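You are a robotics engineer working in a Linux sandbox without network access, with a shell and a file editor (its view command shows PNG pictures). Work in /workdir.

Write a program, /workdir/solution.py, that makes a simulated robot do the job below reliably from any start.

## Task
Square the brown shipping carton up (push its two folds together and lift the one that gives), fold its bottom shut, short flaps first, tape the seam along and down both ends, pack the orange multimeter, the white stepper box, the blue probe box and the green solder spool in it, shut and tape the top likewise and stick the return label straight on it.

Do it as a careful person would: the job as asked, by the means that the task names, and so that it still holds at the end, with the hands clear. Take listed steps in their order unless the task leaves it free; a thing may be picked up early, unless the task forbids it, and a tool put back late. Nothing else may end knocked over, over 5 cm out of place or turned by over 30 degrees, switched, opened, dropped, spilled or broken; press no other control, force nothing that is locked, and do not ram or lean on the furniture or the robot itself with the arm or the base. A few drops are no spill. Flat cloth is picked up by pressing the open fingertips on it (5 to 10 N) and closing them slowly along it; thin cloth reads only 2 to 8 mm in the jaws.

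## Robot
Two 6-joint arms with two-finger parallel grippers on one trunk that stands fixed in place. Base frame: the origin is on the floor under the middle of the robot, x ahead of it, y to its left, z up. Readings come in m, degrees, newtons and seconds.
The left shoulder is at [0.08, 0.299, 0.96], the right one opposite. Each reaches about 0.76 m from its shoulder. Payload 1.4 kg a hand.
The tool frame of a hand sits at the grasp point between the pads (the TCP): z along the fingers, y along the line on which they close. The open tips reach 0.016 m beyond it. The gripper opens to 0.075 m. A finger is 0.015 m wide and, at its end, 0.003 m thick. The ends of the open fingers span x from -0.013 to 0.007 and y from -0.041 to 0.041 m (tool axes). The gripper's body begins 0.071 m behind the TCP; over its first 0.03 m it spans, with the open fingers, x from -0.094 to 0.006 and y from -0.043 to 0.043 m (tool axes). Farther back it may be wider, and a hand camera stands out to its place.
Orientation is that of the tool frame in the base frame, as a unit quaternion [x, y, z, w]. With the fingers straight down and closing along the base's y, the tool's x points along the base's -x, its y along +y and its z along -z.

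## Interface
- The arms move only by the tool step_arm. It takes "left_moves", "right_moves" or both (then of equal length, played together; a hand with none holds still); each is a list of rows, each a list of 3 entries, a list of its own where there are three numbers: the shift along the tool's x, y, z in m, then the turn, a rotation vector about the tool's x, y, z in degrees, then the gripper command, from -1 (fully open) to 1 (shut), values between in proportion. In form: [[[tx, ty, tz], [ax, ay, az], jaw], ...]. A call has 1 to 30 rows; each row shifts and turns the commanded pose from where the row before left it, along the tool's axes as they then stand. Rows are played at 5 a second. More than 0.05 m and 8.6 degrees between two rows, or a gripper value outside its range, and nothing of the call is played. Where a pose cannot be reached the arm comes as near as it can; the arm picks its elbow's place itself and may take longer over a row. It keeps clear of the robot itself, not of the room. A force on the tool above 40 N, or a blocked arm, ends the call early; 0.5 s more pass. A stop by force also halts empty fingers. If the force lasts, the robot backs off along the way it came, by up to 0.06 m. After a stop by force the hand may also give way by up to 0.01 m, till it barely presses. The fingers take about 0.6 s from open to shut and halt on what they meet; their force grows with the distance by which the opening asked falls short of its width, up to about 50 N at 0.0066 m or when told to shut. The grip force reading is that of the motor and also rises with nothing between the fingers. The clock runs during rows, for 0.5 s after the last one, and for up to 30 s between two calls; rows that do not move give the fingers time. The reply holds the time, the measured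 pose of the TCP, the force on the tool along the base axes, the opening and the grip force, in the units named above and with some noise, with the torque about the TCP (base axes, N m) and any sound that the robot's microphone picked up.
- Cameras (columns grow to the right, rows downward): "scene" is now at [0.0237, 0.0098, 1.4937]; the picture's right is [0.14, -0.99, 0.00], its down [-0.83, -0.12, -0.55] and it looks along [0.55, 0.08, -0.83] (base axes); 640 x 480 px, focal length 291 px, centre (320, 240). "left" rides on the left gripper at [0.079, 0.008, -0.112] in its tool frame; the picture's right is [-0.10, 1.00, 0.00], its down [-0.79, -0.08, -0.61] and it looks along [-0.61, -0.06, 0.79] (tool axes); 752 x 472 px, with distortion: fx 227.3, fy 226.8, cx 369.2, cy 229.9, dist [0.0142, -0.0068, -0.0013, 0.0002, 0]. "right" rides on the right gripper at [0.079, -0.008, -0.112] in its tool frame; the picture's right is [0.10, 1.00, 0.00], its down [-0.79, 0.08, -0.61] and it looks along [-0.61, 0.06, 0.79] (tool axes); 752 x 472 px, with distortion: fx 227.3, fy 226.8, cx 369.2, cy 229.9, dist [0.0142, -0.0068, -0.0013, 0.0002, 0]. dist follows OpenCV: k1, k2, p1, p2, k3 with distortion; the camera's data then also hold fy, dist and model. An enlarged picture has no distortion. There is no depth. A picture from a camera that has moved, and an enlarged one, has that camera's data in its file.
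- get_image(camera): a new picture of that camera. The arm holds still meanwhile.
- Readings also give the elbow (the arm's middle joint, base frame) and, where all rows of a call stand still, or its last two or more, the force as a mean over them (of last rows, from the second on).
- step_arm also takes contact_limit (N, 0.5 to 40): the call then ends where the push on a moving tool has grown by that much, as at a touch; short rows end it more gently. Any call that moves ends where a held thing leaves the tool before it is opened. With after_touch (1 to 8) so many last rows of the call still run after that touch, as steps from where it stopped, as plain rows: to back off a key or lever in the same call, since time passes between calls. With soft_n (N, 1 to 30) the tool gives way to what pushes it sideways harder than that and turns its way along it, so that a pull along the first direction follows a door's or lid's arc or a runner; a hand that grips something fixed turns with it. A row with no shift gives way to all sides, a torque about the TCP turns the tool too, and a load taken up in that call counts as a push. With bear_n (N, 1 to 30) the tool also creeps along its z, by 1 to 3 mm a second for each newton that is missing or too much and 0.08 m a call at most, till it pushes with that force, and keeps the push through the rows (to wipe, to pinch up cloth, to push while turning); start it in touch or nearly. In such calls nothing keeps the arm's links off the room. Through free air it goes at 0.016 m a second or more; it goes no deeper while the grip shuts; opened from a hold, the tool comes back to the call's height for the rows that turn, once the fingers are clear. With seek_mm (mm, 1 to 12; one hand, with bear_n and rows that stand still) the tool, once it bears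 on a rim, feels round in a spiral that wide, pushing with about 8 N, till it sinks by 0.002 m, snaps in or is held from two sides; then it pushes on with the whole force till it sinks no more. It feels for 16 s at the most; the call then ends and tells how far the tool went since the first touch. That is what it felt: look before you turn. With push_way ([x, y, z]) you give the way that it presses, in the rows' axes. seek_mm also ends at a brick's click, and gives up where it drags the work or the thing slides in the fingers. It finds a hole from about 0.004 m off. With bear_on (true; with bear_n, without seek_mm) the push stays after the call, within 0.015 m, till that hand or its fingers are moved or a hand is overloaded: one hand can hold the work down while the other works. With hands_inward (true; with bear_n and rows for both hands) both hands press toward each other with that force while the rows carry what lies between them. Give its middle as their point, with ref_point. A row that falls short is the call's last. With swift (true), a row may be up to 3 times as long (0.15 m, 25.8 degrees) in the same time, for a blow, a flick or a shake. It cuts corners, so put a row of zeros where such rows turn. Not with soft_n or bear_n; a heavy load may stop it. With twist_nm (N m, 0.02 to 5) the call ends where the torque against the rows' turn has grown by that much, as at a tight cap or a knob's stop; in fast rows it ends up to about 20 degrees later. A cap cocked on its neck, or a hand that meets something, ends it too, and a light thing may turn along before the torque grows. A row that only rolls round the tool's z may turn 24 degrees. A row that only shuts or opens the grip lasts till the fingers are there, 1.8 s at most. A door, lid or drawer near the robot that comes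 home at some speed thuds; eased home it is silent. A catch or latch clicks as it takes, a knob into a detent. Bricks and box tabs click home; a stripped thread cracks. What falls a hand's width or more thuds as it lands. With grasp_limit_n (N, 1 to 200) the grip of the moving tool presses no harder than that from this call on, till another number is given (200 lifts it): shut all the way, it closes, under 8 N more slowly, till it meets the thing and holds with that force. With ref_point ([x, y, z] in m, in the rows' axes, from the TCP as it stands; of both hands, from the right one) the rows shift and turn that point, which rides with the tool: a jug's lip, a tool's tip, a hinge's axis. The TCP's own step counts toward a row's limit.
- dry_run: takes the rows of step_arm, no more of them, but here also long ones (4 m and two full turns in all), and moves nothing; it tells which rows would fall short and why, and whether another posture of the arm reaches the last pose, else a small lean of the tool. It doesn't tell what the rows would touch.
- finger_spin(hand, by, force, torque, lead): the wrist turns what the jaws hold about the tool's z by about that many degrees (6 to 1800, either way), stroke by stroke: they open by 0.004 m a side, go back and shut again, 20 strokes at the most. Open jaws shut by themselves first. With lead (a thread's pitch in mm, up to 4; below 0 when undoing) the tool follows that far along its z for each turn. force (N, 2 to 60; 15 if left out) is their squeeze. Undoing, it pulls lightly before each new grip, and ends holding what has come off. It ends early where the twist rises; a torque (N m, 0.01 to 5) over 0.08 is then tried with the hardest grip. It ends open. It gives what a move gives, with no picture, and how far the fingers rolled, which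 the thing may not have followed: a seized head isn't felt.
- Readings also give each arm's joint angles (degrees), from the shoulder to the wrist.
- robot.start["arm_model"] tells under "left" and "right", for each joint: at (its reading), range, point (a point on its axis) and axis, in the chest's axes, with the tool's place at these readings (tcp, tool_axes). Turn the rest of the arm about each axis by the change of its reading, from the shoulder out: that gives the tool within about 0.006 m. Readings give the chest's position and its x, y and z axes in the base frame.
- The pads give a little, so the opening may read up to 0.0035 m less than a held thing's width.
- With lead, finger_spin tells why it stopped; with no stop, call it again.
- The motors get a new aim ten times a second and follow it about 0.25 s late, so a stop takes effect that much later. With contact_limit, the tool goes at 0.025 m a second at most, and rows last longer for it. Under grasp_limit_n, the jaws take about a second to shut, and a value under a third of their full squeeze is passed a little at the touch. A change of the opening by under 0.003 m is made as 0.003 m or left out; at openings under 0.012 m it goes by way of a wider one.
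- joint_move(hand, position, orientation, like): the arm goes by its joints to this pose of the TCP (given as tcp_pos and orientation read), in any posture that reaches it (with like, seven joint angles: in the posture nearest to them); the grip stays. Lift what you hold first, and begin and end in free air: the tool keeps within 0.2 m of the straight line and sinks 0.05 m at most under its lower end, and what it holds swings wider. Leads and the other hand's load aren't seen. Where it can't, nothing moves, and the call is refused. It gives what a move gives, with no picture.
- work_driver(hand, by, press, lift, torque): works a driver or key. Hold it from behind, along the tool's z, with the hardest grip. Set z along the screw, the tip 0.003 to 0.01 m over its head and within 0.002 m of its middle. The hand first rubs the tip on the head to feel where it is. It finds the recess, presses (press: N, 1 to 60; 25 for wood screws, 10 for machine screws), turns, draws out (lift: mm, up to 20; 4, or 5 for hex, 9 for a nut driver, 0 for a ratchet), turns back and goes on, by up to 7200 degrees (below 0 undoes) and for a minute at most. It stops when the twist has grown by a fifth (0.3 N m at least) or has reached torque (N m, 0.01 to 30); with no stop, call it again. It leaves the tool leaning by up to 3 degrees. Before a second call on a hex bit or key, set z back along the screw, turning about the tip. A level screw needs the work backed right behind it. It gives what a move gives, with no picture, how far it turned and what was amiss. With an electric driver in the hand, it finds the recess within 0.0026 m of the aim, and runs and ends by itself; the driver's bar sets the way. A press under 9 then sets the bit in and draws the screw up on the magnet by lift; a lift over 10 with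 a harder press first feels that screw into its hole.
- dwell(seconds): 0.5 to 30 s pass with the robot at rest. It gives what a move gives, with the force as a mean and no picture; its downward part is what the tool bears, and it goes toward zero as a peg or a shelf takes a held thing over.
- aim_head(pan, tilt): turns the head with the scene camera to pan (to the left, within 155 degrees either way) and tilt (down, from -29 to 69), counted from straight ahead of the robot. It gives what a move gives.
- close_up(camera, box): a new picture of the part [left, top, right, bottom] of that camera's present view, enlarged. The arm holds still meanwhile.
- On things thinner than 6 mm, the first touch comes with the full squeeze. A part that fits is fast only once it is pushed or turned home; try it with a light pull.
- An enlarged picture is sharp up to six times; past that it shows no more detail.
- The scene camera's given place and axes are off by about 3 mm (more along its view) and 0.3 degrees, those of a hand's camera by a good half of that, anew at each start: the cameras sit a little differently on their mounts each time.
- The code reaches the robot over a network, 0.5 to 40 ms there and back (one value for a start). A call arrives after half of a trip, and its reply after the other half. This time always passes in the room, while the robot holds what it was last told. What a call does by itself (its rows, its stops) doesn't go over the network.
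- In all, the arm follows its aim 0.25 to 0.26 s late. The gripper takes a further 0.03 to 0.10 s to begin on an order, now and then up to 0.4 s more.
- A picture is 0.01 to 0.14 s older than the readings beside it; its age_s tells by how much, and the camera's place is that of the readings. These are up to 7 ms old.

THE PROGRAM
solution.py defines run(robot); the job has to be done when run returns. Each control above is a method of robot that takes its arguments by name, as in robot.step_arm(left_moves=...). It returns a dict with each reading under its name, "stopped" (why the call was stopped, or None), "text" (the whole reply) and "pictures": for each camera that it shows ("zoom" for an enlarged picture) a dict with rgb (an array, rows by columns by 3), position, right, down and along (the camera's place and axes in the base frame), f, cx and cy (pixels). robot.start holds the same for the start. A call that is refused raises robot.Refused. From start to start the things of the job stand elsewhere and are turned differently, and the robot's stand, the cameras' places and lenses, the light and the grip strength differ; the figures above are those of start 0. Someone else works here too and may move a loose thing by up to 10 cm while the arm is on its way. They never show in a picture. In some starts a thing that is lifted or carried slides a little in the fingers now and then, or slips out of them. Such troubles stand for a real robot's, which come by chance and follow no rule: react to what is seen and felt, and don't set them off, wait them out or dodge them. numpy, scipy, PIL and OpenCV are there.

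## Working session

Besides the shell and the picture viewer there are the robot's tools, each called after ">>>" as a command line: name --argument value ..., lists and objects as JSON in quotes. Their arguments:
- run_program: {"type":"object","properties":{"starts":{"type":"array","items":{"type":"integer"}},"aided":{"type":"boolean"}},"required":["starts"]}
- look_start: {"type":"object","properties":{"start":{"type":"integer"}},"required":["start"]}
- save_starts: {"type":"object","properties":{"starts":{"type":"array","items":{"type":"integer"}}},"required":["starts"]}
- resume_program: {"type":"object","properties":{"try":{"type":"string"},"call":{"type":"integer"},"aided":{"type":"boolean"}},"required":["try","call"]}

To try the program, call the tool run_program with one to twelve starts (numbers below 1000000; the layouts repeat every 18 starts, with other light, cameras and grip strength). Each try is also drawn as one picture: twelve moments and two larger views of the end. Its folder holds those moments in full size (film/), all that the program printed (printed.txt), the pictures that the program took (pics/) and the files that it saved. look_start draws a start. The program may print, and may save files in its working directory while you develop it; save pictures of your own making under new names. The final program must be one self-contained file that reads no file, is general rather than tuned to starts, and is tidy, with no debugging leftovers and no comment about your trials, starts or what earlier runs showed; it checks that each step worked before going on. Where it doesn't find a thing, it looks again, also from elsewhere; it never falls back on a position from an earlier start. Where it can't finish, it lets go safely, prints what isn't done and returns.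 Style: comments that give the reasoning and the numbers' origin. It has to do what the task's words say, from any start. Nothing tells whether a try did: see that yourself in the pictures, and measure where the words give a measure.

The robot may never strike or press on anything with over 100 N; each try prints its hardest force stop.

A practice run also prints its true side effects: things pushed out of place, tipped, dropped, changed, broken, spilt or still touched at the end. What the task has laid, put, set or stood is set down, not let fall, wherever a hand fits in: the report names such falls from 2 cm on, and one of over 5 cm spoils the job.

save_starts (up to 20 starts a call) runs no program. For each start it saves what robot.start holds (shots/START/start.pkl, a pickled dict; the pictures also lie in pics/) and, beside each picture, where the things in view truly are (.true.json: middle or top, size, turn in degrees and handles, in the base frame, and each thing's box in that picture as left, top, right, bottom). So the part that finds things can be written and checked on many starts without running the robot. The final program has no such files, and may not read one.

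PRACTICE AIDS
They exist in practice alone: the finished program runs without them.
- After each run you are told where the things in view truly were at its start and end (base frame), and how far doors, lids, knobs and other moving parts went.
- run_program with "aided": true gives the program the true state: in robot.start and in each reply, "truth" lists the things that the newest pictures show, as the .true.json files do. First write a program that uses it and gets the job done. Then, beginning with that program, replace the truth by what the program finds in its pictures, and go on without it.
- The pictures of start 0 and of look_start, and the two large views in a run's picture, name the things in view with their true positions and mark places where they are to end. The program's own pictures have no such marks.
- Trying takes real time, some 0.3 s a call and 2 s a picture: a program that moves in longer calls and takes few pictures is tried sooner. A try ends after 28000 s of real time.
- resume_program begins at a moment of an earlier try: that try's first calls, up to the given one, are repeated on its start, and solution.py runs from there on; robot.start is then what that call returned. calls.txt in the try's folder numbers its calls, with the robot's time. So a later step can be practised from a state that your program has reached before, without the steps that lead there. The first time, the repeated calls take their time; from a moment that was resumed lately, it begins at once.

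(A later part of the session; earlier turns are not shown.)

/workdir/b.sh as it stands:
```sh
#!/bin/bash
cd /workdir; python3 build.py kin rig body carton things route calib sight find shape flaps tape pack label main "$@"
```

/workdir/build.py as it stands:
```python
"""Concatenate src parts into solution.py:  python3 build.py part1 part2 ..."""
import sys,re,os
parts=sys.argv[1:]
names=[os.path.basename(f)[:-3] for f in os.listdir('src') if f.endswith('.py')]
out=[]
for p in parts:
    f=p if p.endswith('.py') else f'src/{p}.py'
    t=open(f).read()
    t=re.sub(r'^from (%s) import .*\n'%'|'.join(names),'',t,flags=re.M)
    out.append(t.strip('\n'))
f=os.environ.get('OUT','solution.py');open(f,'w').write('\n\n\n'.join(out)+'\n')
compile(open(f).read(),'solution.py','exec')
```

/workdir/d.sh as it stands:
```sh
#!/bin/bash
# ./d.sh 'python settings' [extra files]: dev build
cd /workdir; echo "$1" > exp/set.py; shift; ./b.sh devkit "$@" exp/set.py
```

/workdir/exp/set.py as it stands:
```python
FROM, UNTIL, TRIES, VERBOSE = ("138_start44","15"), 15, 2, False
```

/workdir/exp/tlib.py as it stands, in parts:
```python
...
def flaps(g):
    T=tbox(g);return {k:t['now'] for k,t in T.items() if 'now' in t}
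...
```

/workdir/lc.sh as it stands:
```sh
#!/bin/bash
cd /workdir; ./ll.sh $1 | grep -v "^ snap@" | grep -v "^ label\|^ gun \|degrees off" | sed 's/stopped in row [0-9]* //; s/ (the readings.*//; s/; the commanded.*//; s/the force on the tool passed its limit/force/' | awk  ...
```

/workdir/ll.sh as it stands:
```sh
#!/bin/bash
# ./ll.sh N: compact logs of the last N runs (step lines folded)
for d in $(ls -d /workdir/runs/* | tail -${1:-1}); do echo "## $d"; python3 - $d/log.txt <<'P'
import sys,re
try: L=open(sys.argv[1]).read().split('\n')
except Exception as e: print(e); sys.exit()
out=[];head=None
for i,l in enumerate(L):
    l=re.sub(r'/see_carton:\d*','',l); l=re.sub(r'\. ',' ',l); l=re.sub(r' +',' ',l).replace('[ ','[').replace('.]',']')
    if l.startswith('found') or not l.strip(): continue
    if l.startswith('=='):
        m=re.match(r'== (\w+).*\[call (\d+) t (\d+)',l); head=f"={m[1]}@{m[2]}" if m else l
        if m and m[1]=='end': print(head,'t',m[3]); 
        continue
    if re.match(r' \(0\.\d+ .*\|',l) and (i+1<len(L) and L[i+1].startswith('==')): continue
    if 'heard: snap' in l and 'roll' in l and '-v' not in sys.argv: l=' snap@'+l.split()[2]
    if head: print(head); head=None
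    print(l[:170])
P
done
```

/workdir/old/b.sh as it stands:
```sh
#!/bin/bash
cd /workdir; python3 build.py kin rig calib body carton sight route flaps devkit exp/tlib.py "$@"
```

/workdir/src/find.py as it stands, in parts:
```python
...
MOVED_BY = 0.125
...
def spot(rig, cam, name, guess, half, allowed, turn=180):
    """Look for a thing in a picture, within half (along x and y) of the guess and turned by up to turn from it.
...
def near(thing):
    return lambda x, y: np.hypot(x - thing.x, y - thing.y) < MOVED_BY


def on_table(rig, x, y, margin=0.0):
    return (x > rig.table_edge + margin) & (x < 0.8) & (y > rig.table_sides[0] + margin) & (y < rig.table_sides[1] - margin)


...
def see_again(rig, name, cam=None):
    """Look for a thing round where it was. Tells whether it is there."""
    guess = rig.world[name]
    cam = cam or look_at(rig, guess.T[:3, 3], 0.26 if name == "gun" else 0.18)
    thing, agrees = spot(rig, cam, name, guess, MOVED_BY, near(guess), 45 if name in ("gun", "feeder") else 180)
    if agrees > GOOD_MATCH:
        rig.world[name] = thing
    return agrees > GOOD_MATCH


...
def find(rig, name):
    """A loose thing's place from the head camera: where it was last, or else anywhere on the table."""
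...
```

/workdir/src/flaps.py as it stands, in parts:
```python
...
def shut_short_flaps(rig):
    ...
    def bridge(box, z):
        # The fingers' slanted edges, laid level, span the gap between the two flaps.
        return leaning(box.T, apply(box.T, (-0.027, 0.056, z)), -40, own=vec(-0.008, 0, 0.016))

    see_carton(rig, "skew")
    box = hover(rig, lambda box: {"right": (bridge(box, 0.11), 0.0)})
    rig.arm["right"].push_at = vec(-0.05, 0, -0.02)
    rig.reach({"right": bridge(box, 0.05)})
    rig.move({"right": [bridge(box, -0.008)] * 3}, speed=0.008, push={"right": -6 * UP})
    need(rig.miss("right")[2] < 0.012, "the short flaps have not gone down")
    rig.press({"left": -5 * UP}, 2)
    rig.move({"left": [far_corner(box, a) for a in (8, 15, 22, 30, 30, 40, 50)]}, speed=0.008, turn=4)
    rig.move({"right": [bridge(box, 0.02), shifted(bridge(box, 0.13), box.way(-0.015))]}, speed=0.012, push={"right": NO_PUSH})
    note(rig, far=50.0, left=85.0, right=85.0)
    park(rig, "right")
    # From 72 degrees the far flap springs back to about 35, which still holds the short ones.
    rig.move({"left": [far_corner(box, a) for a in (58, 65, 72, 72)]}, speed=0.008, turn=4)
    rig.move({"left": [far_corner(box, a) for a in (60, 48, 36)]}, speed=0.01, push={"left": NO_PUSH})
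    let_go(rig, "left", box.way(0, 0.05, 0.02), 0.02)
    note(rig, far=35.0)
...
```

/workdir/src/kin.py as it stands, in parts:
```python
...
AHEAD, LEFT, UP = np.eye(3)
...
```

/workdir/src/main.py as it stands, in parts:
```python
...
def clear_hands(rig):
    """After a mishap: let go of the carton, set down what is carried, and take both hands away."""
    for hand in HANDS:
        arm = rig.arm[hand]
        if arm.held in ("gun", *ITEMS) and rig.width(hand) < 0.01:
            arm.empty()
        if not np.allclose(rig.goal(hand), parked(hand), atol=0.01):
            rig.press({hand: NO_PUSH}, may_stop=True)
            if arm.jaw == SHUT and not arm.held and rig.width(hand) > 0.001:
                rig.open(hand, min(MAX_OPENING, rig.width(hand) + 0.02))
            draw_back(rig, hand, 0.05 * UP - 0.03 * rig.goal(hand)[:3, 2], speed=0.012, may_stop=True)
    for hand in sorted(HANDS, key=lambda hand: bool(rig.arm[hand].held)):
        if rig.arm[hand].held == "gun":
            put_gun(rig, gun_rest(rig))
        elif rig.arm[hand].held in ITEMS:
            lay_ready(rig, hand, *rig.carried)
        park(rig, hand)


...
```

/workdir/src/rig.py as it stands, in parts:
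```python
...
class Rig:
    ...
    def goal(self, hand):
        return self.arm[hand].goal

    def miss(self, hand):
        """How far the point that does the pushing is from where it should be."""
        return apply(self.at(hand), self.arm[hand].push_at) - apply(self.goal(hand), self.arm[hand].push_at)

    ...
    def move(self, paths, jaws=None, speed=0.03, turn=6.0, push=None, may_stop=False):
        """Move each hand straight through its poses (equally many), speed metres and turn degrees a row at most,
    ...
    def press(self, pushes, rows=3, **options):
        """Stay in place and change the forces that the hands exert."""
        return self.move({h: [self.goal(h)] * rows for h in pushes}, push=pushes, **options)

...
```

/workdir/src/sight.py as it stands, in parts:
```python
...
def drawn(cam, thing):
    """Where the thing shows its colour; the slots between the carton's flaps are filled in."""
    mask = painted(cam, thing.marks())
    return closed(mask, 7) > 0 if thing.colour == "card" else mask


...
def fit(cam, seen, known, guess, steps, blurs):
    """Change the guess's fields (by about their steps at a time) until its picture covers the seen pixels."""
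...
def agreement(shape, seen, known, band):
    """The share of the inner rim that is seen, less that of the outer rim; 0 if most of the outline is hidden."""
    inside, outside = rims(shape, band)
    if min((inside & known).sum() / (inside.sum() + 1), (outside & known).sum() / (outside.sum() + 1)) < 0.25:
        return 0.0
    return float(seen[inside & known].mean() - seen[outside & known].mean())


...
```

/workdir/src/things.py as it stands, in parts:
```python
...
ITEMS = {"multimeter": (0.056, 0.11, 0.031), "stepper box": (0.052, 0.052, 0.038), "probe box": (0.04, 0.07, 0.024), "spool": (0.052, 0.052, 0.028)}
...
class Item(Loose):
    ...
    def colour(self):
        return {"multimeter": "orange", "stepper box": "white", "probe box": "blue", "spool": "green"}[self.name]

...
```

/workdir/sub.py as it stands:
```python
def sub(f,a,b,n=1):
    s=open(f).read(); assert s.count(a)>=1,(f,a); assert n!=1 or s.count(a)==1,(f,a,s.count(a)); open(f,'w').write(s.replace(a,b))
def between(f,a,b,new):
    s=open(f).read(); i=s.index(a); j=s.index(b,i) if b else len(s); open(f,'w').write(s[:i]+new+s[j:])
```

```bash
cd /workdir && cat > e1.py <<'EOF'
from sub import *
between('src/sight.py','    seen = tinted > (np.median(inside)',None,'''    fits = []
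    # Sides in deep shade may show only a third of the colour.
    for share in (0.5, 0.3):
        seen = tinted > share * np.median(inside) + (1 - share) * np.median(outside)
        thing = fit(cam, seen, known, guess, steps, (0.6 * reach, 0.3 * reach, 2))
        fits.append((thing, agreement(drawn(cam, thing), seen, known, band)))
        if fits[-1][1] > 0.8:
            break
    return max(fits, key=lambda pair: pair[1])
''')
EOF
python3 e1.py; ./b.sh devkit; timeout 500 python3 ts8.py new.pkl; ./b.sh
```

```text
multimeter 24 med 0.91 shift90 1.0 [(0.84, 1, '138_start42'), (0.86, 0, '138_start41'), (0.87, 0, '134_start50')] (0.84, 1, '138_start42')
stepper box 12 med 1.0 shift90 0.0 [(0.95, 2, '138_start42'), (0.96, 0, '134_start36'), (0.98, 0, '121_start38')] (0.95, 2, '138_start42')
probe box 12 med 0.935 shift90 1.0 [(0.78, 2, '134_start53'), (0.88, 0, '121_start31'), (0.88, 1, '121_start33')] (0.78, 2, '134_start53')
spool 12 med 0.95 shift90 0.0 [(0.9, 0, '138_start42'), (0.92, 0, '134_start37'), (0.92, 0, '134_start50')] (0.9, 0, '138_start42')
gun 12 med 0.91 shift90 0.0 [(0.84, 1, '134_start50'), (0.86, 0, '134_start53'), (0.88, 0, '121_start33')] (0.84, 1, '134_start50')
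feeder 12 med 0.955 shift90 0.0 [(0.93, 0, '121_start38'), (0.95, 0, '121_start33'), (0.95, 0, '134_start36')] (0.93, 0, '121_start38')
```

```bash
cd /workdir && cat > e1.py <<'EOF'
from sub import *
sub('src/find.py','''    thing, agrees = spot(rig, cam, name, guess, MOVED_BY, near(guess), 45 if name in ("gun", "feeder") else 180)
''','''    # The gun's handle may jut out over the table's edge.
    thing, agrees = spot(rig, cam, name, guess, MOVED_BY, lambda x, y: near(guess)(x, y) & on_table(rig, x, y, -0.2 * (name == "gun")),
                         180 if name in ITEMS else 45)
''')
sub('src/flaps.py','''    rig.move({"right": [bridge(box, -0.008)] * 3}, speed=0.008, push={"right": -6 * UP})
''','''    rig.move({"right": [bridge(box, -0.008)] * 3}, speed=0.008, push={"right": -6 * UP})
    if rig.miss("right")[2] > 0.008:
        rig.press({"right": -9 * UP})
''')
sub('src/main.py','0.05 * UP - 0.03 * rig.goal(hand)[:3, 2]','0.06 * UP - 0.04 * rig.goal(hand)[:3, 2]')
EOF
python3 e1.py; ./d.sh 'FROM, UNTIL, TRIES, VERBOSE = None, 18, 4, False; watch_held()'
```

```text
(no output)
```

>>> run_program --starts '[45,46,47,48,49,51]' --aided true

```text
start 45: the program ran to its end; ended at 2221 s after 1043 calls; force stops 1, the hardest at 40 N; side effects: none; picture: runs/148_start45/film.png
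truly, at the start (base frame, m): brown shipping carton middle [0.466, 0.131, 0.742], turned -87.0 degrees; orange multimeter middle [0.481, 0.316, 0.755], turned -129.0 degrees; brown shipping carton inside top [0.426, 0.129, 0.818], turned -87.0 degrees; white stepper box middle [0.38, 0.458, 0.759], turned 117.0 degrees; blue probe box middle [0.481, 0.451, 0.752], turned -137.0 degrees; green solder spool middle [0.48, -0.396, 0.754], turned -18.0 degrees; return label middle [0.604, 0.393, 0.815], turned -100.0 degrees; brown shipping carton back bottom flap middle [0.389, -0.023, 0.751], turned to 0.0 degrees (shut 90.0, open 0.0); brown shipping carton front bottom flap middle [0.382, 0.127, 0.742], turned to 0.0 degrees (shut 90.0, open 0.0); brown shipping carton left bottom flap middle [0.384, 0.162, 0.748], turned to 0.0 degrees (shut 90.0, open 0.0); brown shipping carton back wall middle [0.473, -0.019, 0.751], turned to 178.0 degrees (shut 90.0, open 0.0); brown shipping carton left wall middle [0.464, 0.166, 0.748], turned to 2.0 degrees (shut 90.0, open 0.0); brown shipping carton left top flap middle [0.544, 0.17, 0.748], turned to 0.0 degrees (shut 90.0, open 0.0); white sleeve middle [0.399, 0.586, 0.762], turned 90.0 degrees; brown shipping carton back top flap middle [0.557, -0.015, 0.751], turned to 0.0 degrees (shut 90.0, open 0.0); brown shipping carton front top flap middle [0.549, 0.135, 0.742], turned to 0.0 degrees (shut 90.0, open 0.0)
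truly, at the end (base frame, m): brown shipping carton middle [0.483, 0.039, 0.787], turned -35.0 degrees; orange multimeter middle [0.439, 0.027, 0.762], turned -126.0 degrees; brown shipping carton inside top [0.439, -0.024, 0.748], turned -35.0 degrees; white stepper box middle [0.399, -0.017, 0.766], turned 144.0 degrees; blue probe box middle [0.515, -0.024, 0.759], turned -128.0 degrees; return label middle [0.458, -0.002, 0.835], turned -126.0 degrees; white sleeve middle [0.399, 0.586, 0.762], turned 90.0 degrees; white sleeve middle [0.399, 0.612, 0.762], turned 90.0 degrees; white sleeve middle [0.399, 0.638, 0.762], turned 90.0 degrees; digit tube middle [0.457, -0.565, 0.778], turned -104.0 degrees; digit tube middle [0.457, -0.519, 0.778], turned -82.0 degrees; white sleeve middle [0.399, 0.664, 0.762], turned 90.0 degrees; digit tube middle [0.457, -0.611, 0.778], turned -65.0 degrees; ball castor middle [0.444, 0.625, 0.765], turned -90.0 degrees; red thumb nut middle [0.358, 0.734, 0.746], turned -90.0 degrees; digit tube middle [0.509, -0.565, 0.778], turned -78.0 degrees
truly, parts that move: brown shipping carton back bottom flap turns from 90 (shut) to 0 (open) degrees: 0 at the start, -9.5 to 90.3 on the way, 90 at the end; brown shipping carton front bottom flap turns from 90 (shut) to 0 (open) degrees: 0 at the start, -9.9 to 90.3 on the way, 90 at the end; brown shipping carton left bottom flap turns from 90 (shut) to 0 (open) degrees: 0 at the start, 0 to 127.6 on the way, 89.7 at the end; brown shipping carton back wall turns from 90 (shut) to 0 (open) degrees: 178 at the start, 45 to 178 on the way, 92.5 at the end; brown shipping carton left wall turns from 90 (shut) to 0 (open) degrees: 2 at the start, 2 to 135 on the way, 87.5 at the end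; brown shipping carton left top flap turns from 90 (shut) to 0 (open) degrees: 0 at the start, 0 to 113.5 on the way, 89.8 at the end; brown shipping carton back top flap turns from 90 (shut) to 0 (open) degrees: 0 at the start, -2.4 to 90.3 on the way, 89.9 at the end; brown shipping carton front top flap turns from 90 (shut) to 0 (open) degrees: 0 at the start, -7.7 to 90.3 on the way, 90.1 at the end
mishap: stopped in row 6 (left hand): the held thing left the tool; the commanded pose is now the measured one
the label is 1.0 degrees off the seam

start 46: the program ran to its end; ended at 2099 s after 889 calls; force stops 0; side effects: pc gun on the floor; picture: runs/148_start46/film.png
truly, at the start (base frame, m): orange multimeter middle [0.525, 0.256, 0.755], turned -66.0 degrees; brown shipping carton inside top [0.476, 0.056, 0.818], turned -89.0 degrees; white stepper box middle [0.449, 0.359, 0.759], turned -94.0 degrees; blue probe box middle [0.55, 0.421, 0.752], turned -175.0 degrees; green solder spool middle [0.468, -0.459, 0.754], turned -151.0 degrees; return label middle [0.671, 0.334, 0.815], turned -60.0 degrees; brown shipping carton back bottom flap middle [0.435, -0.095, 0.751], turned to 0.0 degrees (shut 90.0, open 0.0); brown shipping carton right bottom flap middle [0.44, -0.13, 0.744], turned to -0.0 degrees (shut 90.0, open 0.0); brown shipping carton front bottom flap middle [0.431, 0.055, 0.742], turned to 0.0 degrees (shut 90.0, open 0.0); brown shipping carton left bottom flap middle [0.434, 0.09, 0.748], turned to 0.0 degrees (shut 90.0, open 0.0); brown shipping carton back wall middle [0.519, -0.093, 0.751], turned to 178.0 degrees (shut 90.0, open 0.0); brown shipping carton left wall middle [0.514, 0.092, 0.748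], turned to 2.0 degrees (shut 90.0, open 0.0); white sleeve middle [0.449, 0.536, 0.762], turned 90.0 degrees; white sleeve middle [0.449, 0.562, 0.762], turned 90.0 degrees; brown shipping carton left top flap middle [0.594, 0.094, 0.748], turned to 0.0 degrees (shut 90.0, open 0.0); white sleeve middle [0.449, 0.588, 0.762], turned 90.0 degrees
truly, at the end (base frame, m): brown shipping carton middle [0.514, 0.028, 0.787], turned -37.0 degrees; orange multimeter middle [0.468, 0.019, 0.762], turned -127.0 degrees; blue probe box middle [0.546, -0.04, 0.759], turned -126.0 degrees; green solder spool middle [0.493, -0.075, 0.761], turned -58.0 degrees; return label middle [0.671, 0.334, 0.815], turned -60.0 degrees; white sleeve middle [0.449, 0.562, 0.762], turned 90.0 degrees; white sleeve middle [0.449, 0.536, 0.762], turned 90.0 degrees; white sleeve middle [0.449, 0.588, 0.762], turned 90.0 degrees; white sleeve middle [0.449, 0.614, 0.762], turned 90.0 degrees; red thumb nut middle [0.408, 0.684, 0.746], turned -90.0 degrees; ball castor middle [0.494, 0.575, 0.765], turned -90.0 degrees; digit tube middle [0.507, -0.569, 0.778], turned -82.0 degrees; red thumb nut middle [0.408, 0.74, 0.746], turned -90.0 degrees; digit tube middle [0.507, -0.615, 0.778], turned -104.0 degrees; red thumb nut middle [0.459, 0.684, 0.746], turned -90.0 degrees; digit tube middle [0.507, -0.661, 0.778], turned -65.0 degrees
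truly, parts that move: brown shipping carton back bottom flap turns from 90 (shut) to 0 (open) degrees: 0 at the start, -9.4 to 90.3 on the way, 90 at the end; brown shipping carton right bottom flap turns from 90 (shut) to 0 (open) degrees: -0 at the start, -0 to 129.6 on the way, 89.7 at the end; brown shipping carton front bottom flap turns from 90 (shut) to 0 (open) degrees: 0 at the start, -10.5 to 90.3 on the way, 90 at the end; brown shipping carton left bottom flap turns from 90 (shut) to 0 (open) degrees: 0 at the start, 0 to 129.1 on the way, 89.7 at the end; brown shipping carton back wall turns from 90 (shut) to 0 (open) degrees: 178 at the start, 45 to 178 on the way, 92.5 at the end; brown shipping carton left wall turns from 90 (shut) to 0 (open) degrees: 2 at the start, 2 to 135 on the way, 87.5 at the end; brown shipping carton left top flap turns from 90 (shut) to 0 (open) degrees: 0 at the start, 0 to 115 on the way, 88.8 at the end; brown shipping carton front top flap turns from 90 (shut) to 0 (open) degrees: 0 at the start, -10.2 to 90.3 on the way, 52.9 at the end
mishap: stopped in row 7 (right hand): the held thing left the tool; the commanded pose is now the measured one
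mishap: the gun is not to be seen
mishap: the gun is not to be seen
mishap: the gun is not to be seen

start 47: the program ran to its end; ended at 2179 s after 992 calls; force stops 2, the hardest at 40 N; side effects: none; picture: runs/148_start47/film.png
truly, at the start (base frame, m): brown shipping carton middle [0.391, 0.03, 0.742], turned -87.0 degrees; orange multimeter middle [0.405, 0.261, 0.755], turned 5.0 degrees; brown shipping carton inside top [0.351, 0.027, 0.818], turned -87.0 degrees; white stepper box middle [0.314, 0.353, 0.759], turned 26.0 degrees; blue probe box middle [0.488, 0.386, 0.752], turned -7.0 degrees; green solder spool middle [0.527, -0.418, 0.754], turned -54.0 degrees; return label middle [0.568, 0.333, 0.815], turned -92.0 degrees; digit tube middle [0.407, -0.569, 0.778], turned -82.0 degrees; digit tube middle [0.459, -0.569, 0.778], turned -95.0 degrees; digit tube middle [0.407, -0.615, 0.778], turned -104.0 degrees; digit tube middle [0.459, -0.615, 0.778], turned -78.0 degrees; tube rack middle [0.433, -0.615, 0.748], turned -90.0 degrees; digit tube middle [0.407, -0.661, 0.778], turned -65.0 degrees; blue tape gun middle [0.469, -0.304, 0.769], turned 3.0 degrees; brown shipping carton left bottom flap middle [0.309, 0.06, 0.748], turned to 0.0 degrees (shut 90.0, open 0.0); digit tube middle [0.459, -0.661, 0.778], turned -118.0 degrees
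truly, at the end (base frame, m): brown shipping carton middle [0.49, 0.034, 0.787], turned -35.0 degrees; orange multimeter middle [0.442, 0.015, 0.762], turned 55.0 degrees; white stepper box middle [0.412, -0.031, 0.765], turned 57.0 degrees; blue probe box middle [0.52, -0.04, 0.759], turned 54.0 degrees; green solder spool middle [0.473, -0.068, 0.761], turned 21.0 degrees; return label middle [0.464, -0.007, 0.835], turned -126.0 degrees; white sleeve middle [0.349, 0.562, 0.762], turned 90.0 degrees; white sleeve middle [0.349, 0.536, 0.762], turned 90.0 degrees; white sleeve middle [0.349, 0.588, 0.762], turned 90.0 degrees; digit tube middle [0.407, -0.569, 0.778], turned -82.0 degrees; white sleeve middle [0.349, 0.614, 0.762], turned 90.0 degrees; digit tube middle [0.407, -0.615, 0.778], turned -104.0 degrees; ball castor middle [0.394, 0.575, 0.765], turned -90.0 degrees; digit tube middle [0.407, -0.661, 0.778], turned -65.0 degrees; red thumb nut middle [0.308, 0.684, 0.746], turned -90.0 degrees; digit tube middle [0.459, -0.569, 0.778], turned -95.0 degrees
truly, parts that move: brown shipping carton left bottom flap turns from 90 (shut) to 0 (open) degrees: 0 at the start, 0 to 128 on the way, 89.7 at the end; brown shipping carton left wall turns from 90 (shut) to 0 (open) degrees: 2 at the start, 2 to 135 on the way, 88.2 at the end; brown shipping carton left top flap turns from 90 (shut) to 0 (open) degrees: 0 at the start, 0 to 115.2 on the way, 89.8 at the end; brown shipping carton front top flap turns from 90 (shut) to 0 (open) degrees: 0 at the start, -9.4 to 90.3 on the way, 90.1 at the end; brown shipping carton front bottom flap turns from 90 (shut) to 0 (open) degrees: 0 at the start, -7.2 to 90.2 on the way, 90 at the end; brown shipping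 carton back top flap turns from 90 (shut) to 0 (open) degrees: 0 at the start, -3.4 to 90.3 on the way, 89.8 at the end; brown shipping carton back wall turns from 90 (shut) to 0 (open) degrees: 178 at the start, 45 to 178 on the way, 91.8 at the end; brown shipping carton right top flap turns from 90 (shut) to 0 (open) degrees: -0 at the start, -0 to 110.1 on the way, 89.8 at the end
the label is 1.6 degrees off the seam

start 48: the program ran to its end; ended at 2194 s after 1004 calls; force stops 1, the hardest at 40 N; side effects: none; picture: runs/148_start48/film.png
truly, at the start (base frame, m): orange multimeter middle [0.391, 0.245, 0.755], turned 106.0 degrees; brown shipping carton inside top [0.426, 0.04, 0.818], turned -109.0 degrees; white stepper box middle [0.38, 0.42, 0.759], turned -37.0 degrees; blue probe box middle [0.523, 0.275, 0.752], turned 102.0 degrees; green solder spool middle [0.546, -0.433, 0.754], turned -4.0 degrees; return label middle [0.63, 0.311, 0.815], turned -73.0 degrees; brown shipping carton back bottom flap middle [0.336, -0.087, 0.751], turned to 0.0 degrees (shut 90.0, open 0.0); brown shipping carton back wall middle [0.415, -0.115, 0.751], turned to 178.0 degrees (shut 90.0, open 0.0); brown shipping carton left bottom flap middle [0.4, 0.086, 0.748], turned to 0.0 degrees (shut 90.0, open 0.0); brown shipping carton front bottom flap middle [0.385, 0.054, 0.742], turned to 0.0 degrees (shut 90.0, open 0.0); brown shipping carton left wall middle [0.475, 0.06, 0.748], turned to 2.0 degrees (shut 90.0, open 0.0); brown shipping carton back top flap middle [0.494, -0.142, 0.751], turned to 0.0 degrees (shut 90.0, open 0.0); brown shipping carton front top flap middle [0.543, 0.0, 0.742], turned to 0.0 degrees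 (shut 90.0, open 0.0); brown shipping carton left top flap middle [0.551, 0.034, 0.748], turned to 0.0 degrees (shut 90.0, open 0.0); white sleeve middle [0.399, 0.536, 0.762], turned 90.0 degrees; white sleeve middle [0.399, 0.562, 0.762], turned 90.0 degrees
truly, at the end (base frame, m): brown shipping carton middle [0.497, 0.032, 0.787], turned -37.0 degrees; orange multimeter middle [0.444, 0.023, 0.762], turned 53.0 degrees; white stepper box middle [0.41, -0.02, 0.766], turned -37.0 degrees; blue probe box middle [0.526, -0.033, 0.759], turned 52.0 degrees; green solder spool middle [0.476, -0.068, 0.761], turned 48.0 degrees; return label middle [0.472, -0.006, 0.835], turned -128.0 degrees; white sleeve middle [0.399, 0.562, 0.762], turned 90.0 degrees; digit tube middle [0.457, -0.569, 0.778], turned -82.0 degrees; white sleeve middle [0.399, 0.536, 0.762], turned 90.0 degrees; white sleeve middle [0.399, 0.588, 0.762], turned 90.0 degrees; white sleeve middle [0.399, 0.614, 0.762], turned 90.0 degrees; digit tube middle [0.457, -0.615, 0.778], turned -104.0 degrees; digit tube middle [0.457, -0.661, 0.778], turned -65.0 degrees; red thumb nut middle [0.358, 0.684, 0.746], turned -90.0 degrees; ball castor middle [0.444, 0.575, 0.765], turned -90.0 degrees; digit tube middle [0.509, -0.569, 0.778], turned -95.0 degrees
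truly, parts that move: brown shipping carton back bottom flap turns from 90 (shut) to 0 (open) degrees: 0 at the start, -8.7 to 90.3 on the way, 90 at the end; brown shipping carton back wall turns from 90 (shut) to 0 (open) degrees: 178 at the start, 45 to 178 on the way, 92.5 at the end; brown shipping carton left bottom flap turns from 90 (shut) to 0 (open) degrees: 0 at the start, 0 to 130.1 on the way, 89.7 at the end; brown shipping carton front bottom flap turns from 90 (shut) to 0 (open) degrees: 0 at the start, -10 to 90.3 on the way, 90 at the end; brown shipping carton left wall turns from 90 (shut) to 0 (open) degrees: 2 at the start, 2 to 135 on the way, 87.5 at the end; brown shipping carton back top flap turns from 90 (shut) to 0 (open) degrees: 0 at the start, -2 to 90.3 on the way, 89.7 at the end; brown shipping carton front top flap turns from 90 (shut) to 0 (open) degrees: 0 at the start, -7.8 to 90.3 on the way, 90.1 at the end; brown shipping carton left top flap turns from 90 (shut) to 0 (open) degrees: 0 at the start, 0 to 114.3 on the way, 89.8 at the end
the label is 0.6 degrees off the seam

start 49: the program ran to its end; ended at 2275 s after 1070 calls; force stops 1, the hardest at 40 N; side effects: none; picture: runs/148_start49/film.png
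truly, at the start (base frame, m): brown shipping carton middle [0.537, 0.175, 0.742], turned -90.0 degrees; orange multimeter middle [0.509, 0.4, 0.755], turned -106.0 degrees; brown shipping carton inside top [0.497, 0.175, 0.818], turned -90.0 degrees; white stepper box middle [0.391, 0.542, 0.759], turned 61.0 degrees; blue probe box middle [0.542, 0.482, 0.752], turned 95.0 degrees; green solder spool middle [0.542, -0.31, 0.754], turned -75.0 degrees; return label middle [0.647, 0.41, 0.815], turned -90.0 degrees; brown shipping carton left bottom flap middle [0.457, 0.21, 0.748], turned to 0.0 degrees (shut 90.0, open 0.0); brown shipping carton back bottom flap middle [0.453, 0.025, 0.751], turned to 0.0 degrees (shut 90.0, open 0.0); brown shipping carton front bottom flap middle [0.453, 0.175, 0.742], turned to 0.0 degrees (shut 90.0, open 0.0); brown shipping carton left wall middle [0.537, 0.21, 0.748], turned to 2.0 degrees (shut 90.0, open 0.0); white sleeve middle [0.449, 0.636, 0.762], turned 90.0 degrees; white sleeve middle [0.449, 0.662, 0.762], turned 90.0 degrees; brown shipping carton back wall middle [0.537, 0.025, 0.751], turned to 178.0 degrees (shut 90.0, open 0.0); label feeder middle [0.673, 0.41, 0.777], turned -90.0 degrees; white sleeve middle [0.449, 0.688, 0.762], turned 90.0 degrees
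truly, at the end (base frame, m): brown shipping carton middle [0.511, 0.024, 0.787], turned -38.0 degrees; orange multimeter middle [0.465, 0.014, 0.762], turned -129.0 degrees; brown shipping carton inside top [0.463, -0.037, 0.748], turned -38.0 degrees; white stepper box middle [0.429, -0.042, 0.765], turned 54.0 degrees; blue probe box middle [0.533, -0.047, 0.759], turned 52.0 degrees; green solder spool middle [0.489, -0.072, 0.761], turned -25.0 degrees; return label middle [0.497, -0.002, 0.835], turned -127.0 degrees; white sleeve middle [0.449, 0.636, 0.762], turned 90.0 degrees; digit tube middle [0.507, -0.561, 0.778], turned -65.0 degrees; white sleeve middle [0.449, 0.662, 0.762], turned 90.0 degrees; digit tube middle [0.507, -0.515, 0.778], turned -104.0 degrees; white sleeve middle [0.449, 0.688, 0.762], turned 90.0 degrees; digit tube middle [0.507, -0.469, 0.778], turned -82.0 degrees; white sleeve middle [0.449, 0.714, 0.762], turned 90.0 degrees; ball castor middle [0.494, 0.675, 0.765], turned -90.0 degrees; digit tube middle [0.559, -0.561, 0.778], turned -118.0 degrees
truly, parts that move: brown shipping carton left bottom flap turns from 90 (shut) to 0 (open) degrees: 0 at the start, 0 to 129.2 on the way, 89.7 at the end; brown shipping carton back bottom flap turns from 90 (shut) to 0 (open) degrees: 0 at the start, -10.8 to 90.3 on the way, 90 at the end; brown shipping carton front bottom flap turns from 90 (shut) to 0 (open) degrees: 0 at the start, -1.9 to 90.3 on the way, 90 at the end; brown shipping carton left wall turns from 90 (shut) to 0 (open) degrees: 2 at the start, 2 to 135 on the way, 87.5 at the end; brown shipping carton back wall turns from 90 (shut) to 0 (open) degrees: 178 at the start, 45 to 178 on the way, 92.5 at the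 end; brown shipping carton left top flap turns from 90 (shut) to 0 (open) degrees: 0 at the start, 0 to 116.4 on the way, 89.8 at the end; brown shipping carton front top flap turns from 90 (shut) to 0 (open) degrees: 0 at the start, -9.9 to 90.3 on the way, 90.1 at the end; brown shipping carton right bottom flap turns from 90 (shut) to 0 (open) degrees: -0 at the start, -0 to 130.6 on the way, 89.7 at the end
the label is 0.1 degrees off the seam

start 51: the program ran to its end; ended at 2245 s after 1044 calls; force stops 0; side effects: none; picture: runs/148_start51/film.png
truly, at the start (base frame, m): brown shipping carton middle [0.463, 0.083, 0.742], turned -77.0 degrees; orange multimeter middle [0.463, 0.374, 0.755], turned 133.0 degrees; brown shipping carton inside top [0.424, 0.074, 0.818], turned -77.0 degrees; white stepper box middle [0.575, 0.403, 0.759], turned -24.0 degrees; blue probe box middle [0.464, 0.484, 0.752], turned -74.0 degrees; green solder spool middle [0.451, -0.361, 0.754], turned -99.0 degrees; return label middle [0.724, 0.352, 0.815], turned -96.0 degrees; white sleeve middle [0.449, 0.586, 0.762], turned 90.0 degrees; white sleeve middle [0.449, 0.612, 0.762], turned 90.0 degrees; white sleeve middle [0.449, 0.638, 0.762], turned 90.0 degrees; white sleeve middle [0.449, 0.664, 0.762], turned 90.0 degrees; red thumb nut middle [0.408, 0.734, 0.746], turned -90.0 degrees; ball castor middle [0.494, 0.625, 0.765], turned -90.0 degrees; red thumb nut middle [0.408, 0.79, 0.746], turned -90.0 degrees; red thumb nut middle [0.459, 0.734, 0.746], turned -90.0 degrees; digit tube middle [0.507, -0.611, 0.778], turned -65.0 degrees
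truly, at the end (base frame, m): brown shipping carton middle [0.507, 0.031, 0.787], turned -36.0 degrees; orange multimeter middle [0.46, 0.015, 0.762], turned 54.0 degrees; brown shipping carton inside top [0.462, -0.031, 0.748], turned -36.0 degrees; white stepper box middle [0.421, -0.025, 0.766], turned 53.0 degrees; blue probe box middle [0.535, -0.037, 0.759], turned 51.0 degrees; return label middle [0.483, -0.008, 0.835], turned -127.0 degrees; white sleeve middle [0.449, 0.586, 0.762], turned 90.0 degrees; white sleeve middle [0.449, 0.612, 0.762], turned 90.0 degrees; white sleeve middle [0.449, 0.638, 0.762], turned 90.0 degrees; white sleeve middle [0.449, 0.664, 0.762], turned 90.0 degrees; digit tube middle [0.507, -0.565, 0.778], turned -104.0 degrees; digit tube middle [0.507, -0.519, 0.778], turned -82.0 degrees; digit tube middle [0.507, -0.611, 0.778], turned -65.0 degrees; ball castor middle [0.494, 0.625, 0.765], turned -90.0 degrees; red thumb nut middle [0.408, 0.734, 0.746], turned -90.0 degrees; digit tube middle [0.559, -0.565, 0.778], turned -78.0 degrees
truly, parts that move: brown shipping carton right bottom flap turns from 90 (shut) to 0 (open) degrees: -0 at the start, -0 to 129.7 on the way, 89.7 at the end; brown shipping carton back bottom flap turns from 90 (shut) to 0 (open) degrees: 0 at the start, -10.1 to 90.3 on the way, 90 at the end; brown shipping carton left wall turns from 90 (shut) to 0 (open) degrees: 2 at the start, 2 to 135 on the way, 87.4 at the end; brown shipping carton left bottom flap turns from 90 (shut) to 0 (open) degrees: 0 at the start, 0 to 129.8 on the way, 89.7 at the end; brown shipping carton left top flap turns from 90 (shut) to 0 (open) degrees: 0 at the start, 0 to 116.5 on the way, 89.8 at the end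; brown shipping carton front bottom flap turns from 90 (shut) to 0 (open) degrees: 0 at the start, -5.7 to 90.3 on the way, 90 at the end; brown shipping carton front top flap turns from 90 (shut) to 0 (open) degrees: 0 at the start, -10.2 to 90.3 on the way, 90.1 at the end; brown shipping carton back wall turns from 90 (shut) to 0 (open) degrees: 178 at the start, 45 to 178 on the way, 92.6 at the end
the label is 0.8 degrees off the seam
```

```bash
cd /workdir; ./lc.sh 6 | grep -v "heard" | cut -c1-170
```

```text
## /workdir/runs/148_start45
=1@113  STOPPED call 144 square_up:1506 (right hand): force at 40 N
 see 160 square_up:1537 (0.483 -0.033 1.1) sk-6.0 lying f0 n0 -> (0.506 -0.051 1.7) sk-4.3 lying f0 n0 | [0.504, -0.042, 0.742] y-88 t0 
=6@309 =11@559  NOTE 582 lay_ready:2083/open:430 left hand out of reach, approached as far as the arm can: ro
 STOPPED call 595 pack:2152/take_item:2061 (left hand): the held thing left the tool
 >> mishap: (left hand): the held thing left the tool
 at mishap [595] l: p[0.438 0.384 0.815] miss[0 0 0] F[1 -0 -0] w0.0 r: p[0.224 -0.557 1.066] miss[-17.1 2.6 6.7] F[-0 0 1] w0.0749
 [0.505, -0.056, 0.787] y-127 t90 
=16@898 =17@940 =end@1043 t 2220 ## /workdir/runs/148_start46
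=1@114  see 167 square_up:1537 (0.484 -0.049 2.1) sk-6.0 lying f0 n0 -> (0.501 -0.045 3.2) sk-3.5 lying f0 n0 | [0.504, -0.044, 0.742] y-87 t0 
=6@318 =15@799  STOPPED call 817 tape_seam:2001 (right hand): the held thing left the tool
 >> mishap: (right hand): the held thing left the tool
 at mishap [817] l: p[0.238 0.561 1.07 ] miss[-1.5 1.6 9.6] F[-0 0 1] w0.064 r: p[0.329 -0.231 0.944] miss[0 0 0] F[0 1 0] w0.0
 [0.514, 0.028, 0.787] y-37 t90 BB=90 RB=90 LW=88 LT=89 fT=53 BT=45 RT=89 
 >> mishap: the gun is not to be seen
 at mishap [844] l: p[0.241 0.562 1.059] miss[2.4 2.1 -1.4] F[3 2 2] w0.0751 r: p[0.24 -0.559 1.064] miss[0.5 0.6 2.6] F[5 -2 5] w0.0751
 [0.514, 0.028, 0.787] y-37 t90 
 >> mishap: the gun is not to be seen
 at mishap [866] l: p[0.242 0.562 1.058] miss[2.9 2.5 -1.9] F[3 1 2] w0.0751 r: p[0.239 -0.56 1.063] miss[-0.6 0.3 1.7] F[4 -2 3] w0.0751
 [0.514, 0.028, 0.787] y-37 t90 
 >> mishap: the gun is not to be seen
 at mishap [888] l: p[0.242 0.562 1.058] miss[3.5 2.1 -1.8] F[3 3 4] w0.0751 r: p[0.24 -0.56 1.064] miss[0.7 -0.7 2.6] F[4 -3 5] w0.0751
 [0.514, 0.028, 0.787] y-37 t90 
FAILED: the gun is not to be seen
## /workdir/runs/148_start47
=1@116  STOPPED call 144 square_up:1499 (right hand): force at 40 N
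 STOPPED call 148 square_up:1506 (right hand): force at 40 N
 see 166 square_up:1537 (0.435 -0.053 -9.7) sk-6.0 lying f0 n0 -> (0.452 -0.052 -6.9) sk-5.1 lying f0 n0 | [0.456, -0.047, 0.742] y-97 t0 
=6@315 =15@767 =16@848 =17@891 =end@992 t 2179 ## /workdir/runs/148_start48
=1@118  STOPPED call 145 square_up:1501 (left hand): force at 40 N
=4@218  see 234 crease_short:1704 (0.434 0.013 0.0) sk-11.5 f0 n0 -> (0.420 0.019 -2.2) sk-2.4 f0 n0 | [0.346, 0.027, 0.861] y-92 t90 
=5@279  resync 285 travel:774 r [1 4 -5 3 -1 -0] -> [0 1 -1 1 -1 -0]
=6@326 =12@608  NOTE 629 let_go:1360/open:430 left hand out of reach, approached as far as the arm can: ro
 resync 630 open:430 l [-1 4 -2 -3 -3 4] -> [-0 1 -2 -1 -1 1]
=16@862 =17@902 =end@1004 t 2194 ## /workdir/runs/148_start49
=1@112  STOPPED call 140 square_up:1501 (right hand): force at 40 N
 see 164 square_up:1537 (0.482 0.040 -2.1) sk-6.0 lying f0 n0 -> (0.498 0.039 0.5) sk-5.8 lying f0 n0 | [0.498, 0.049, 0.742] y-89 t0 
=6@321 =11@586  again probe box 595 see_again:2611 (0.545 0.481 -83.4) (0.500 0.418 -87.6)
=16@919 =17@963 =end@1070 t 2274 ## /workdir/runs/148_start51
=6@318 =7@395  see 432 tip_over:1645 (0.457 -0.020 0.8) sk2.2 lying f0 n0 -> (0.472 -0.023 -1.4) sk2.2 lying f0 n0 | [0.473, -0.021, 0.895] y-92 t180 
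=15@791  NOTE 894 put_gun:1864/open:430 right hand out of reach, approached as far as the arm can: r
=16@899 =17@940 =end@1044 t 2245 
```

```bash
cd /workdir && grep -H -A2 "STOPPED.*held thing left" runs/{09,1}*/log.txt 2>/dev/null | grep -v ">> mishap" | sed 's/runs.//; s/.log.txt//; s/stopped in //; s/: the held.*//; s/miss\[[^]]*\]//g; s/F\[[^]]*\]//g; s/  */ /g' | grep -v "open:" | grep -A1 STOPPED | grep -v "^--" | paste - - | sed 's/\t[0-9]*_start[0-9]*-/ /' | cut -c1-230 | tail -22; grep -H "^   gun \| gun [0-9]* \[" runs/1[2-4]*/log.txt | sed 's/runs.//; s/.log.txt//; s/  */ /g' | awk '{gsub(/[\[\]]/," "); m=0; for(i=4;i<=NF;i++){v=$i<0?-$i:$i; if(v>m)m=v}; if(m>7) print}' | tr '\n' ';' | cut -c1-600
```

```text
094_start0: STOPPED call 561 pack:1924/take_item:1856 row 7 (left hand)  at mishap [561] l: p[0.499 0.303 0.769] w0.0589 r: p[ 0.233 -0.554 1.064] w0.0748
095_start0: STOPPED call 547 pack:1937 row 3 (left hand)  at mishap [547] l: p[0.445 0.029 0.795] w0.0597 r: p[ 0.234 -0.554 1.063] w0.0748
116_start27: STOPPED call 788 pack:1994/take_item:1924 row 7 (right hand)  at mishap [788] l: p[0.234 0.556 1.064] w0.0296 r: p[ 0.496 -0.382 0.836] w0.0
134_start50: STOPPED call 216 put_gun:1815/travel:761 row 14 (right hand)  at mishap [216] l: p[0.236 0.564 1.066] w0.0296 r: p[ 0.437 -0.351 0.824] w0.0
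134_start53: STOPPED call 220 put_gun:1815/travel:761 row 9 (right hand)  at mishap [220] l: p[0.238 0.561 1.07 ] w0.0 r: p[ 0.388 -0.304 0.819] w0.0
138_start39: STOPPED call 347 shut_long_flaps:1750 row 5 (left hand)  at mishap [347] l: p[0.439 0.058 0.917] w0.0618 r: p[ 0.428 -0.094 0.995] w0.0
138_start41: STOPPED call 475 pack:2108/take_item:2020 row 7 (left hand)  at mishap [475] l: p[0.443 0.279 0.842] w0.0 r: p[ 0.229 -0.559 1.061] w0.0747
138_start41: STOPPED call 881 clear_hands:2338/draw_back:769 row 3 (left hand)  resync 887 travel:764 r [ 1. -1. 7. -6. -3. 1.] -> [ 1. -1. 1. -2. -1. 1.]
139_start39: STOPPED call 354 shut_long_flaps:1750 row 5 (left hand)  at mishap [354] l: p[0.445 0.056 0.918] w0.0639 r: p[ 0.41 -0.093 0.996] w0.0
148_start45: STOPPED call 595 pack:2152/take_item:2061 row 6 (left hand)  at mishap [595] l: p[0.438 0.384 0.815] w0.0 r: p[ 0.224 -0.557 1.066] w0.0749
148_start46: STOPPED call 817 tape_seam:2001 row 7 (right hand)  NOTE 817 tape_seam:2001 heard: thud
121_start33: gun 793  -5. 0. 11. ;121_start34: gun 346  -3. 0. 13. ;134_start37: gun 376   2. 0. -8. ;134_start50: gun 405  -3. 0. 15. ;138_start43: gun 337  -6. 0. 22. ;138_start44: gun 341   4. 0. -11. ;138_start44: gun 832   5. 0. -9. ;148_start45: gun 849   3. 0. -8. ;148_start47: gun 345  -4. 0. 9. ;148_start49: gun 354   0. 0. 10. ;
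```

```bash
cd /workdir && ls && wc -l src/*.py && cat b.sh d.sh && ./b.sh && wc solution.py
```

```text
b.sh
boxfit.py
build.py
crop.py
d.sh
dev.py
dry.sh
dry_pack.py
e1.py
exp
fake.py
fitm.py
fitm2.py
handview.py
kin_test.py
l.sh
last.sh
lay.py
lc.sh
ll.sh
log.txt
match.py
mont.py
mt.py
new.pkl
o0.txt
o1.txt
old
old.pkl
pd.py
pfit.py
pics
runs
sfm.py
shots
solution.py
solution_dry.py
src
src_old1
start0
stiff.py
sub.py
t1.py
t10.py
t11.py
t12.py
t13.py
t14.py
t15.py
t16.py
t17.py
t18.py
t19.py
t2.py
t20.py
t21.py
t22.py
t3.py
t4.py
t5.py
t6.py
t7.py
t8.py
t9.py
tc1.py
tf1.py
tf2.py
tg1.py
tg2.py
tg3.py
tg4.py
tl1.py
tl2.py
tl3.py
tl4.py
tl5.py
tl6.py
tl7.py
tl8.py
tl9.py
tm1.py
tm2.py
tm3.py
tm4.py
tm5.py
tp1.py
tq1.py
tq2.py
tr1.py
tr2.py
tr3.py
tr4.py
truthtab.py
ts1.py
ts10.py
ts2.py
ts3.py
ts4.py
ts5.py
ts6.py
ts7.py
ts8.py
ts9.py
tt2.py
world.py
    72 src/body.py
   103 src/calib.py
    67 src/carton.py
   185 src/devkit.py
   206 src/find.py
   147 src/flaps.py
   127 src/kin.py
   157 src/label.py
   122 src/main.py
   152 src/pack.py
   323 src/rig.py
    99 src/route.py
   347 src/shape.py
   183 src/sight.py
   218 src/tape.py
   121 src/things.py
  2629 total
#!/bin/bash
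cd /workdir; python3 build.py kin rig body carton things route calib sight find shape flaps tape pack label main "$@"
#!/bin/bash
# ./d.sh 'python settings' [extra files]: dev build
cd /workdir; echo "$1" > exp/set.py; shift; ./b.sh devkit "$@" exp/set.py
  2439  15697 119022 solution.py
```

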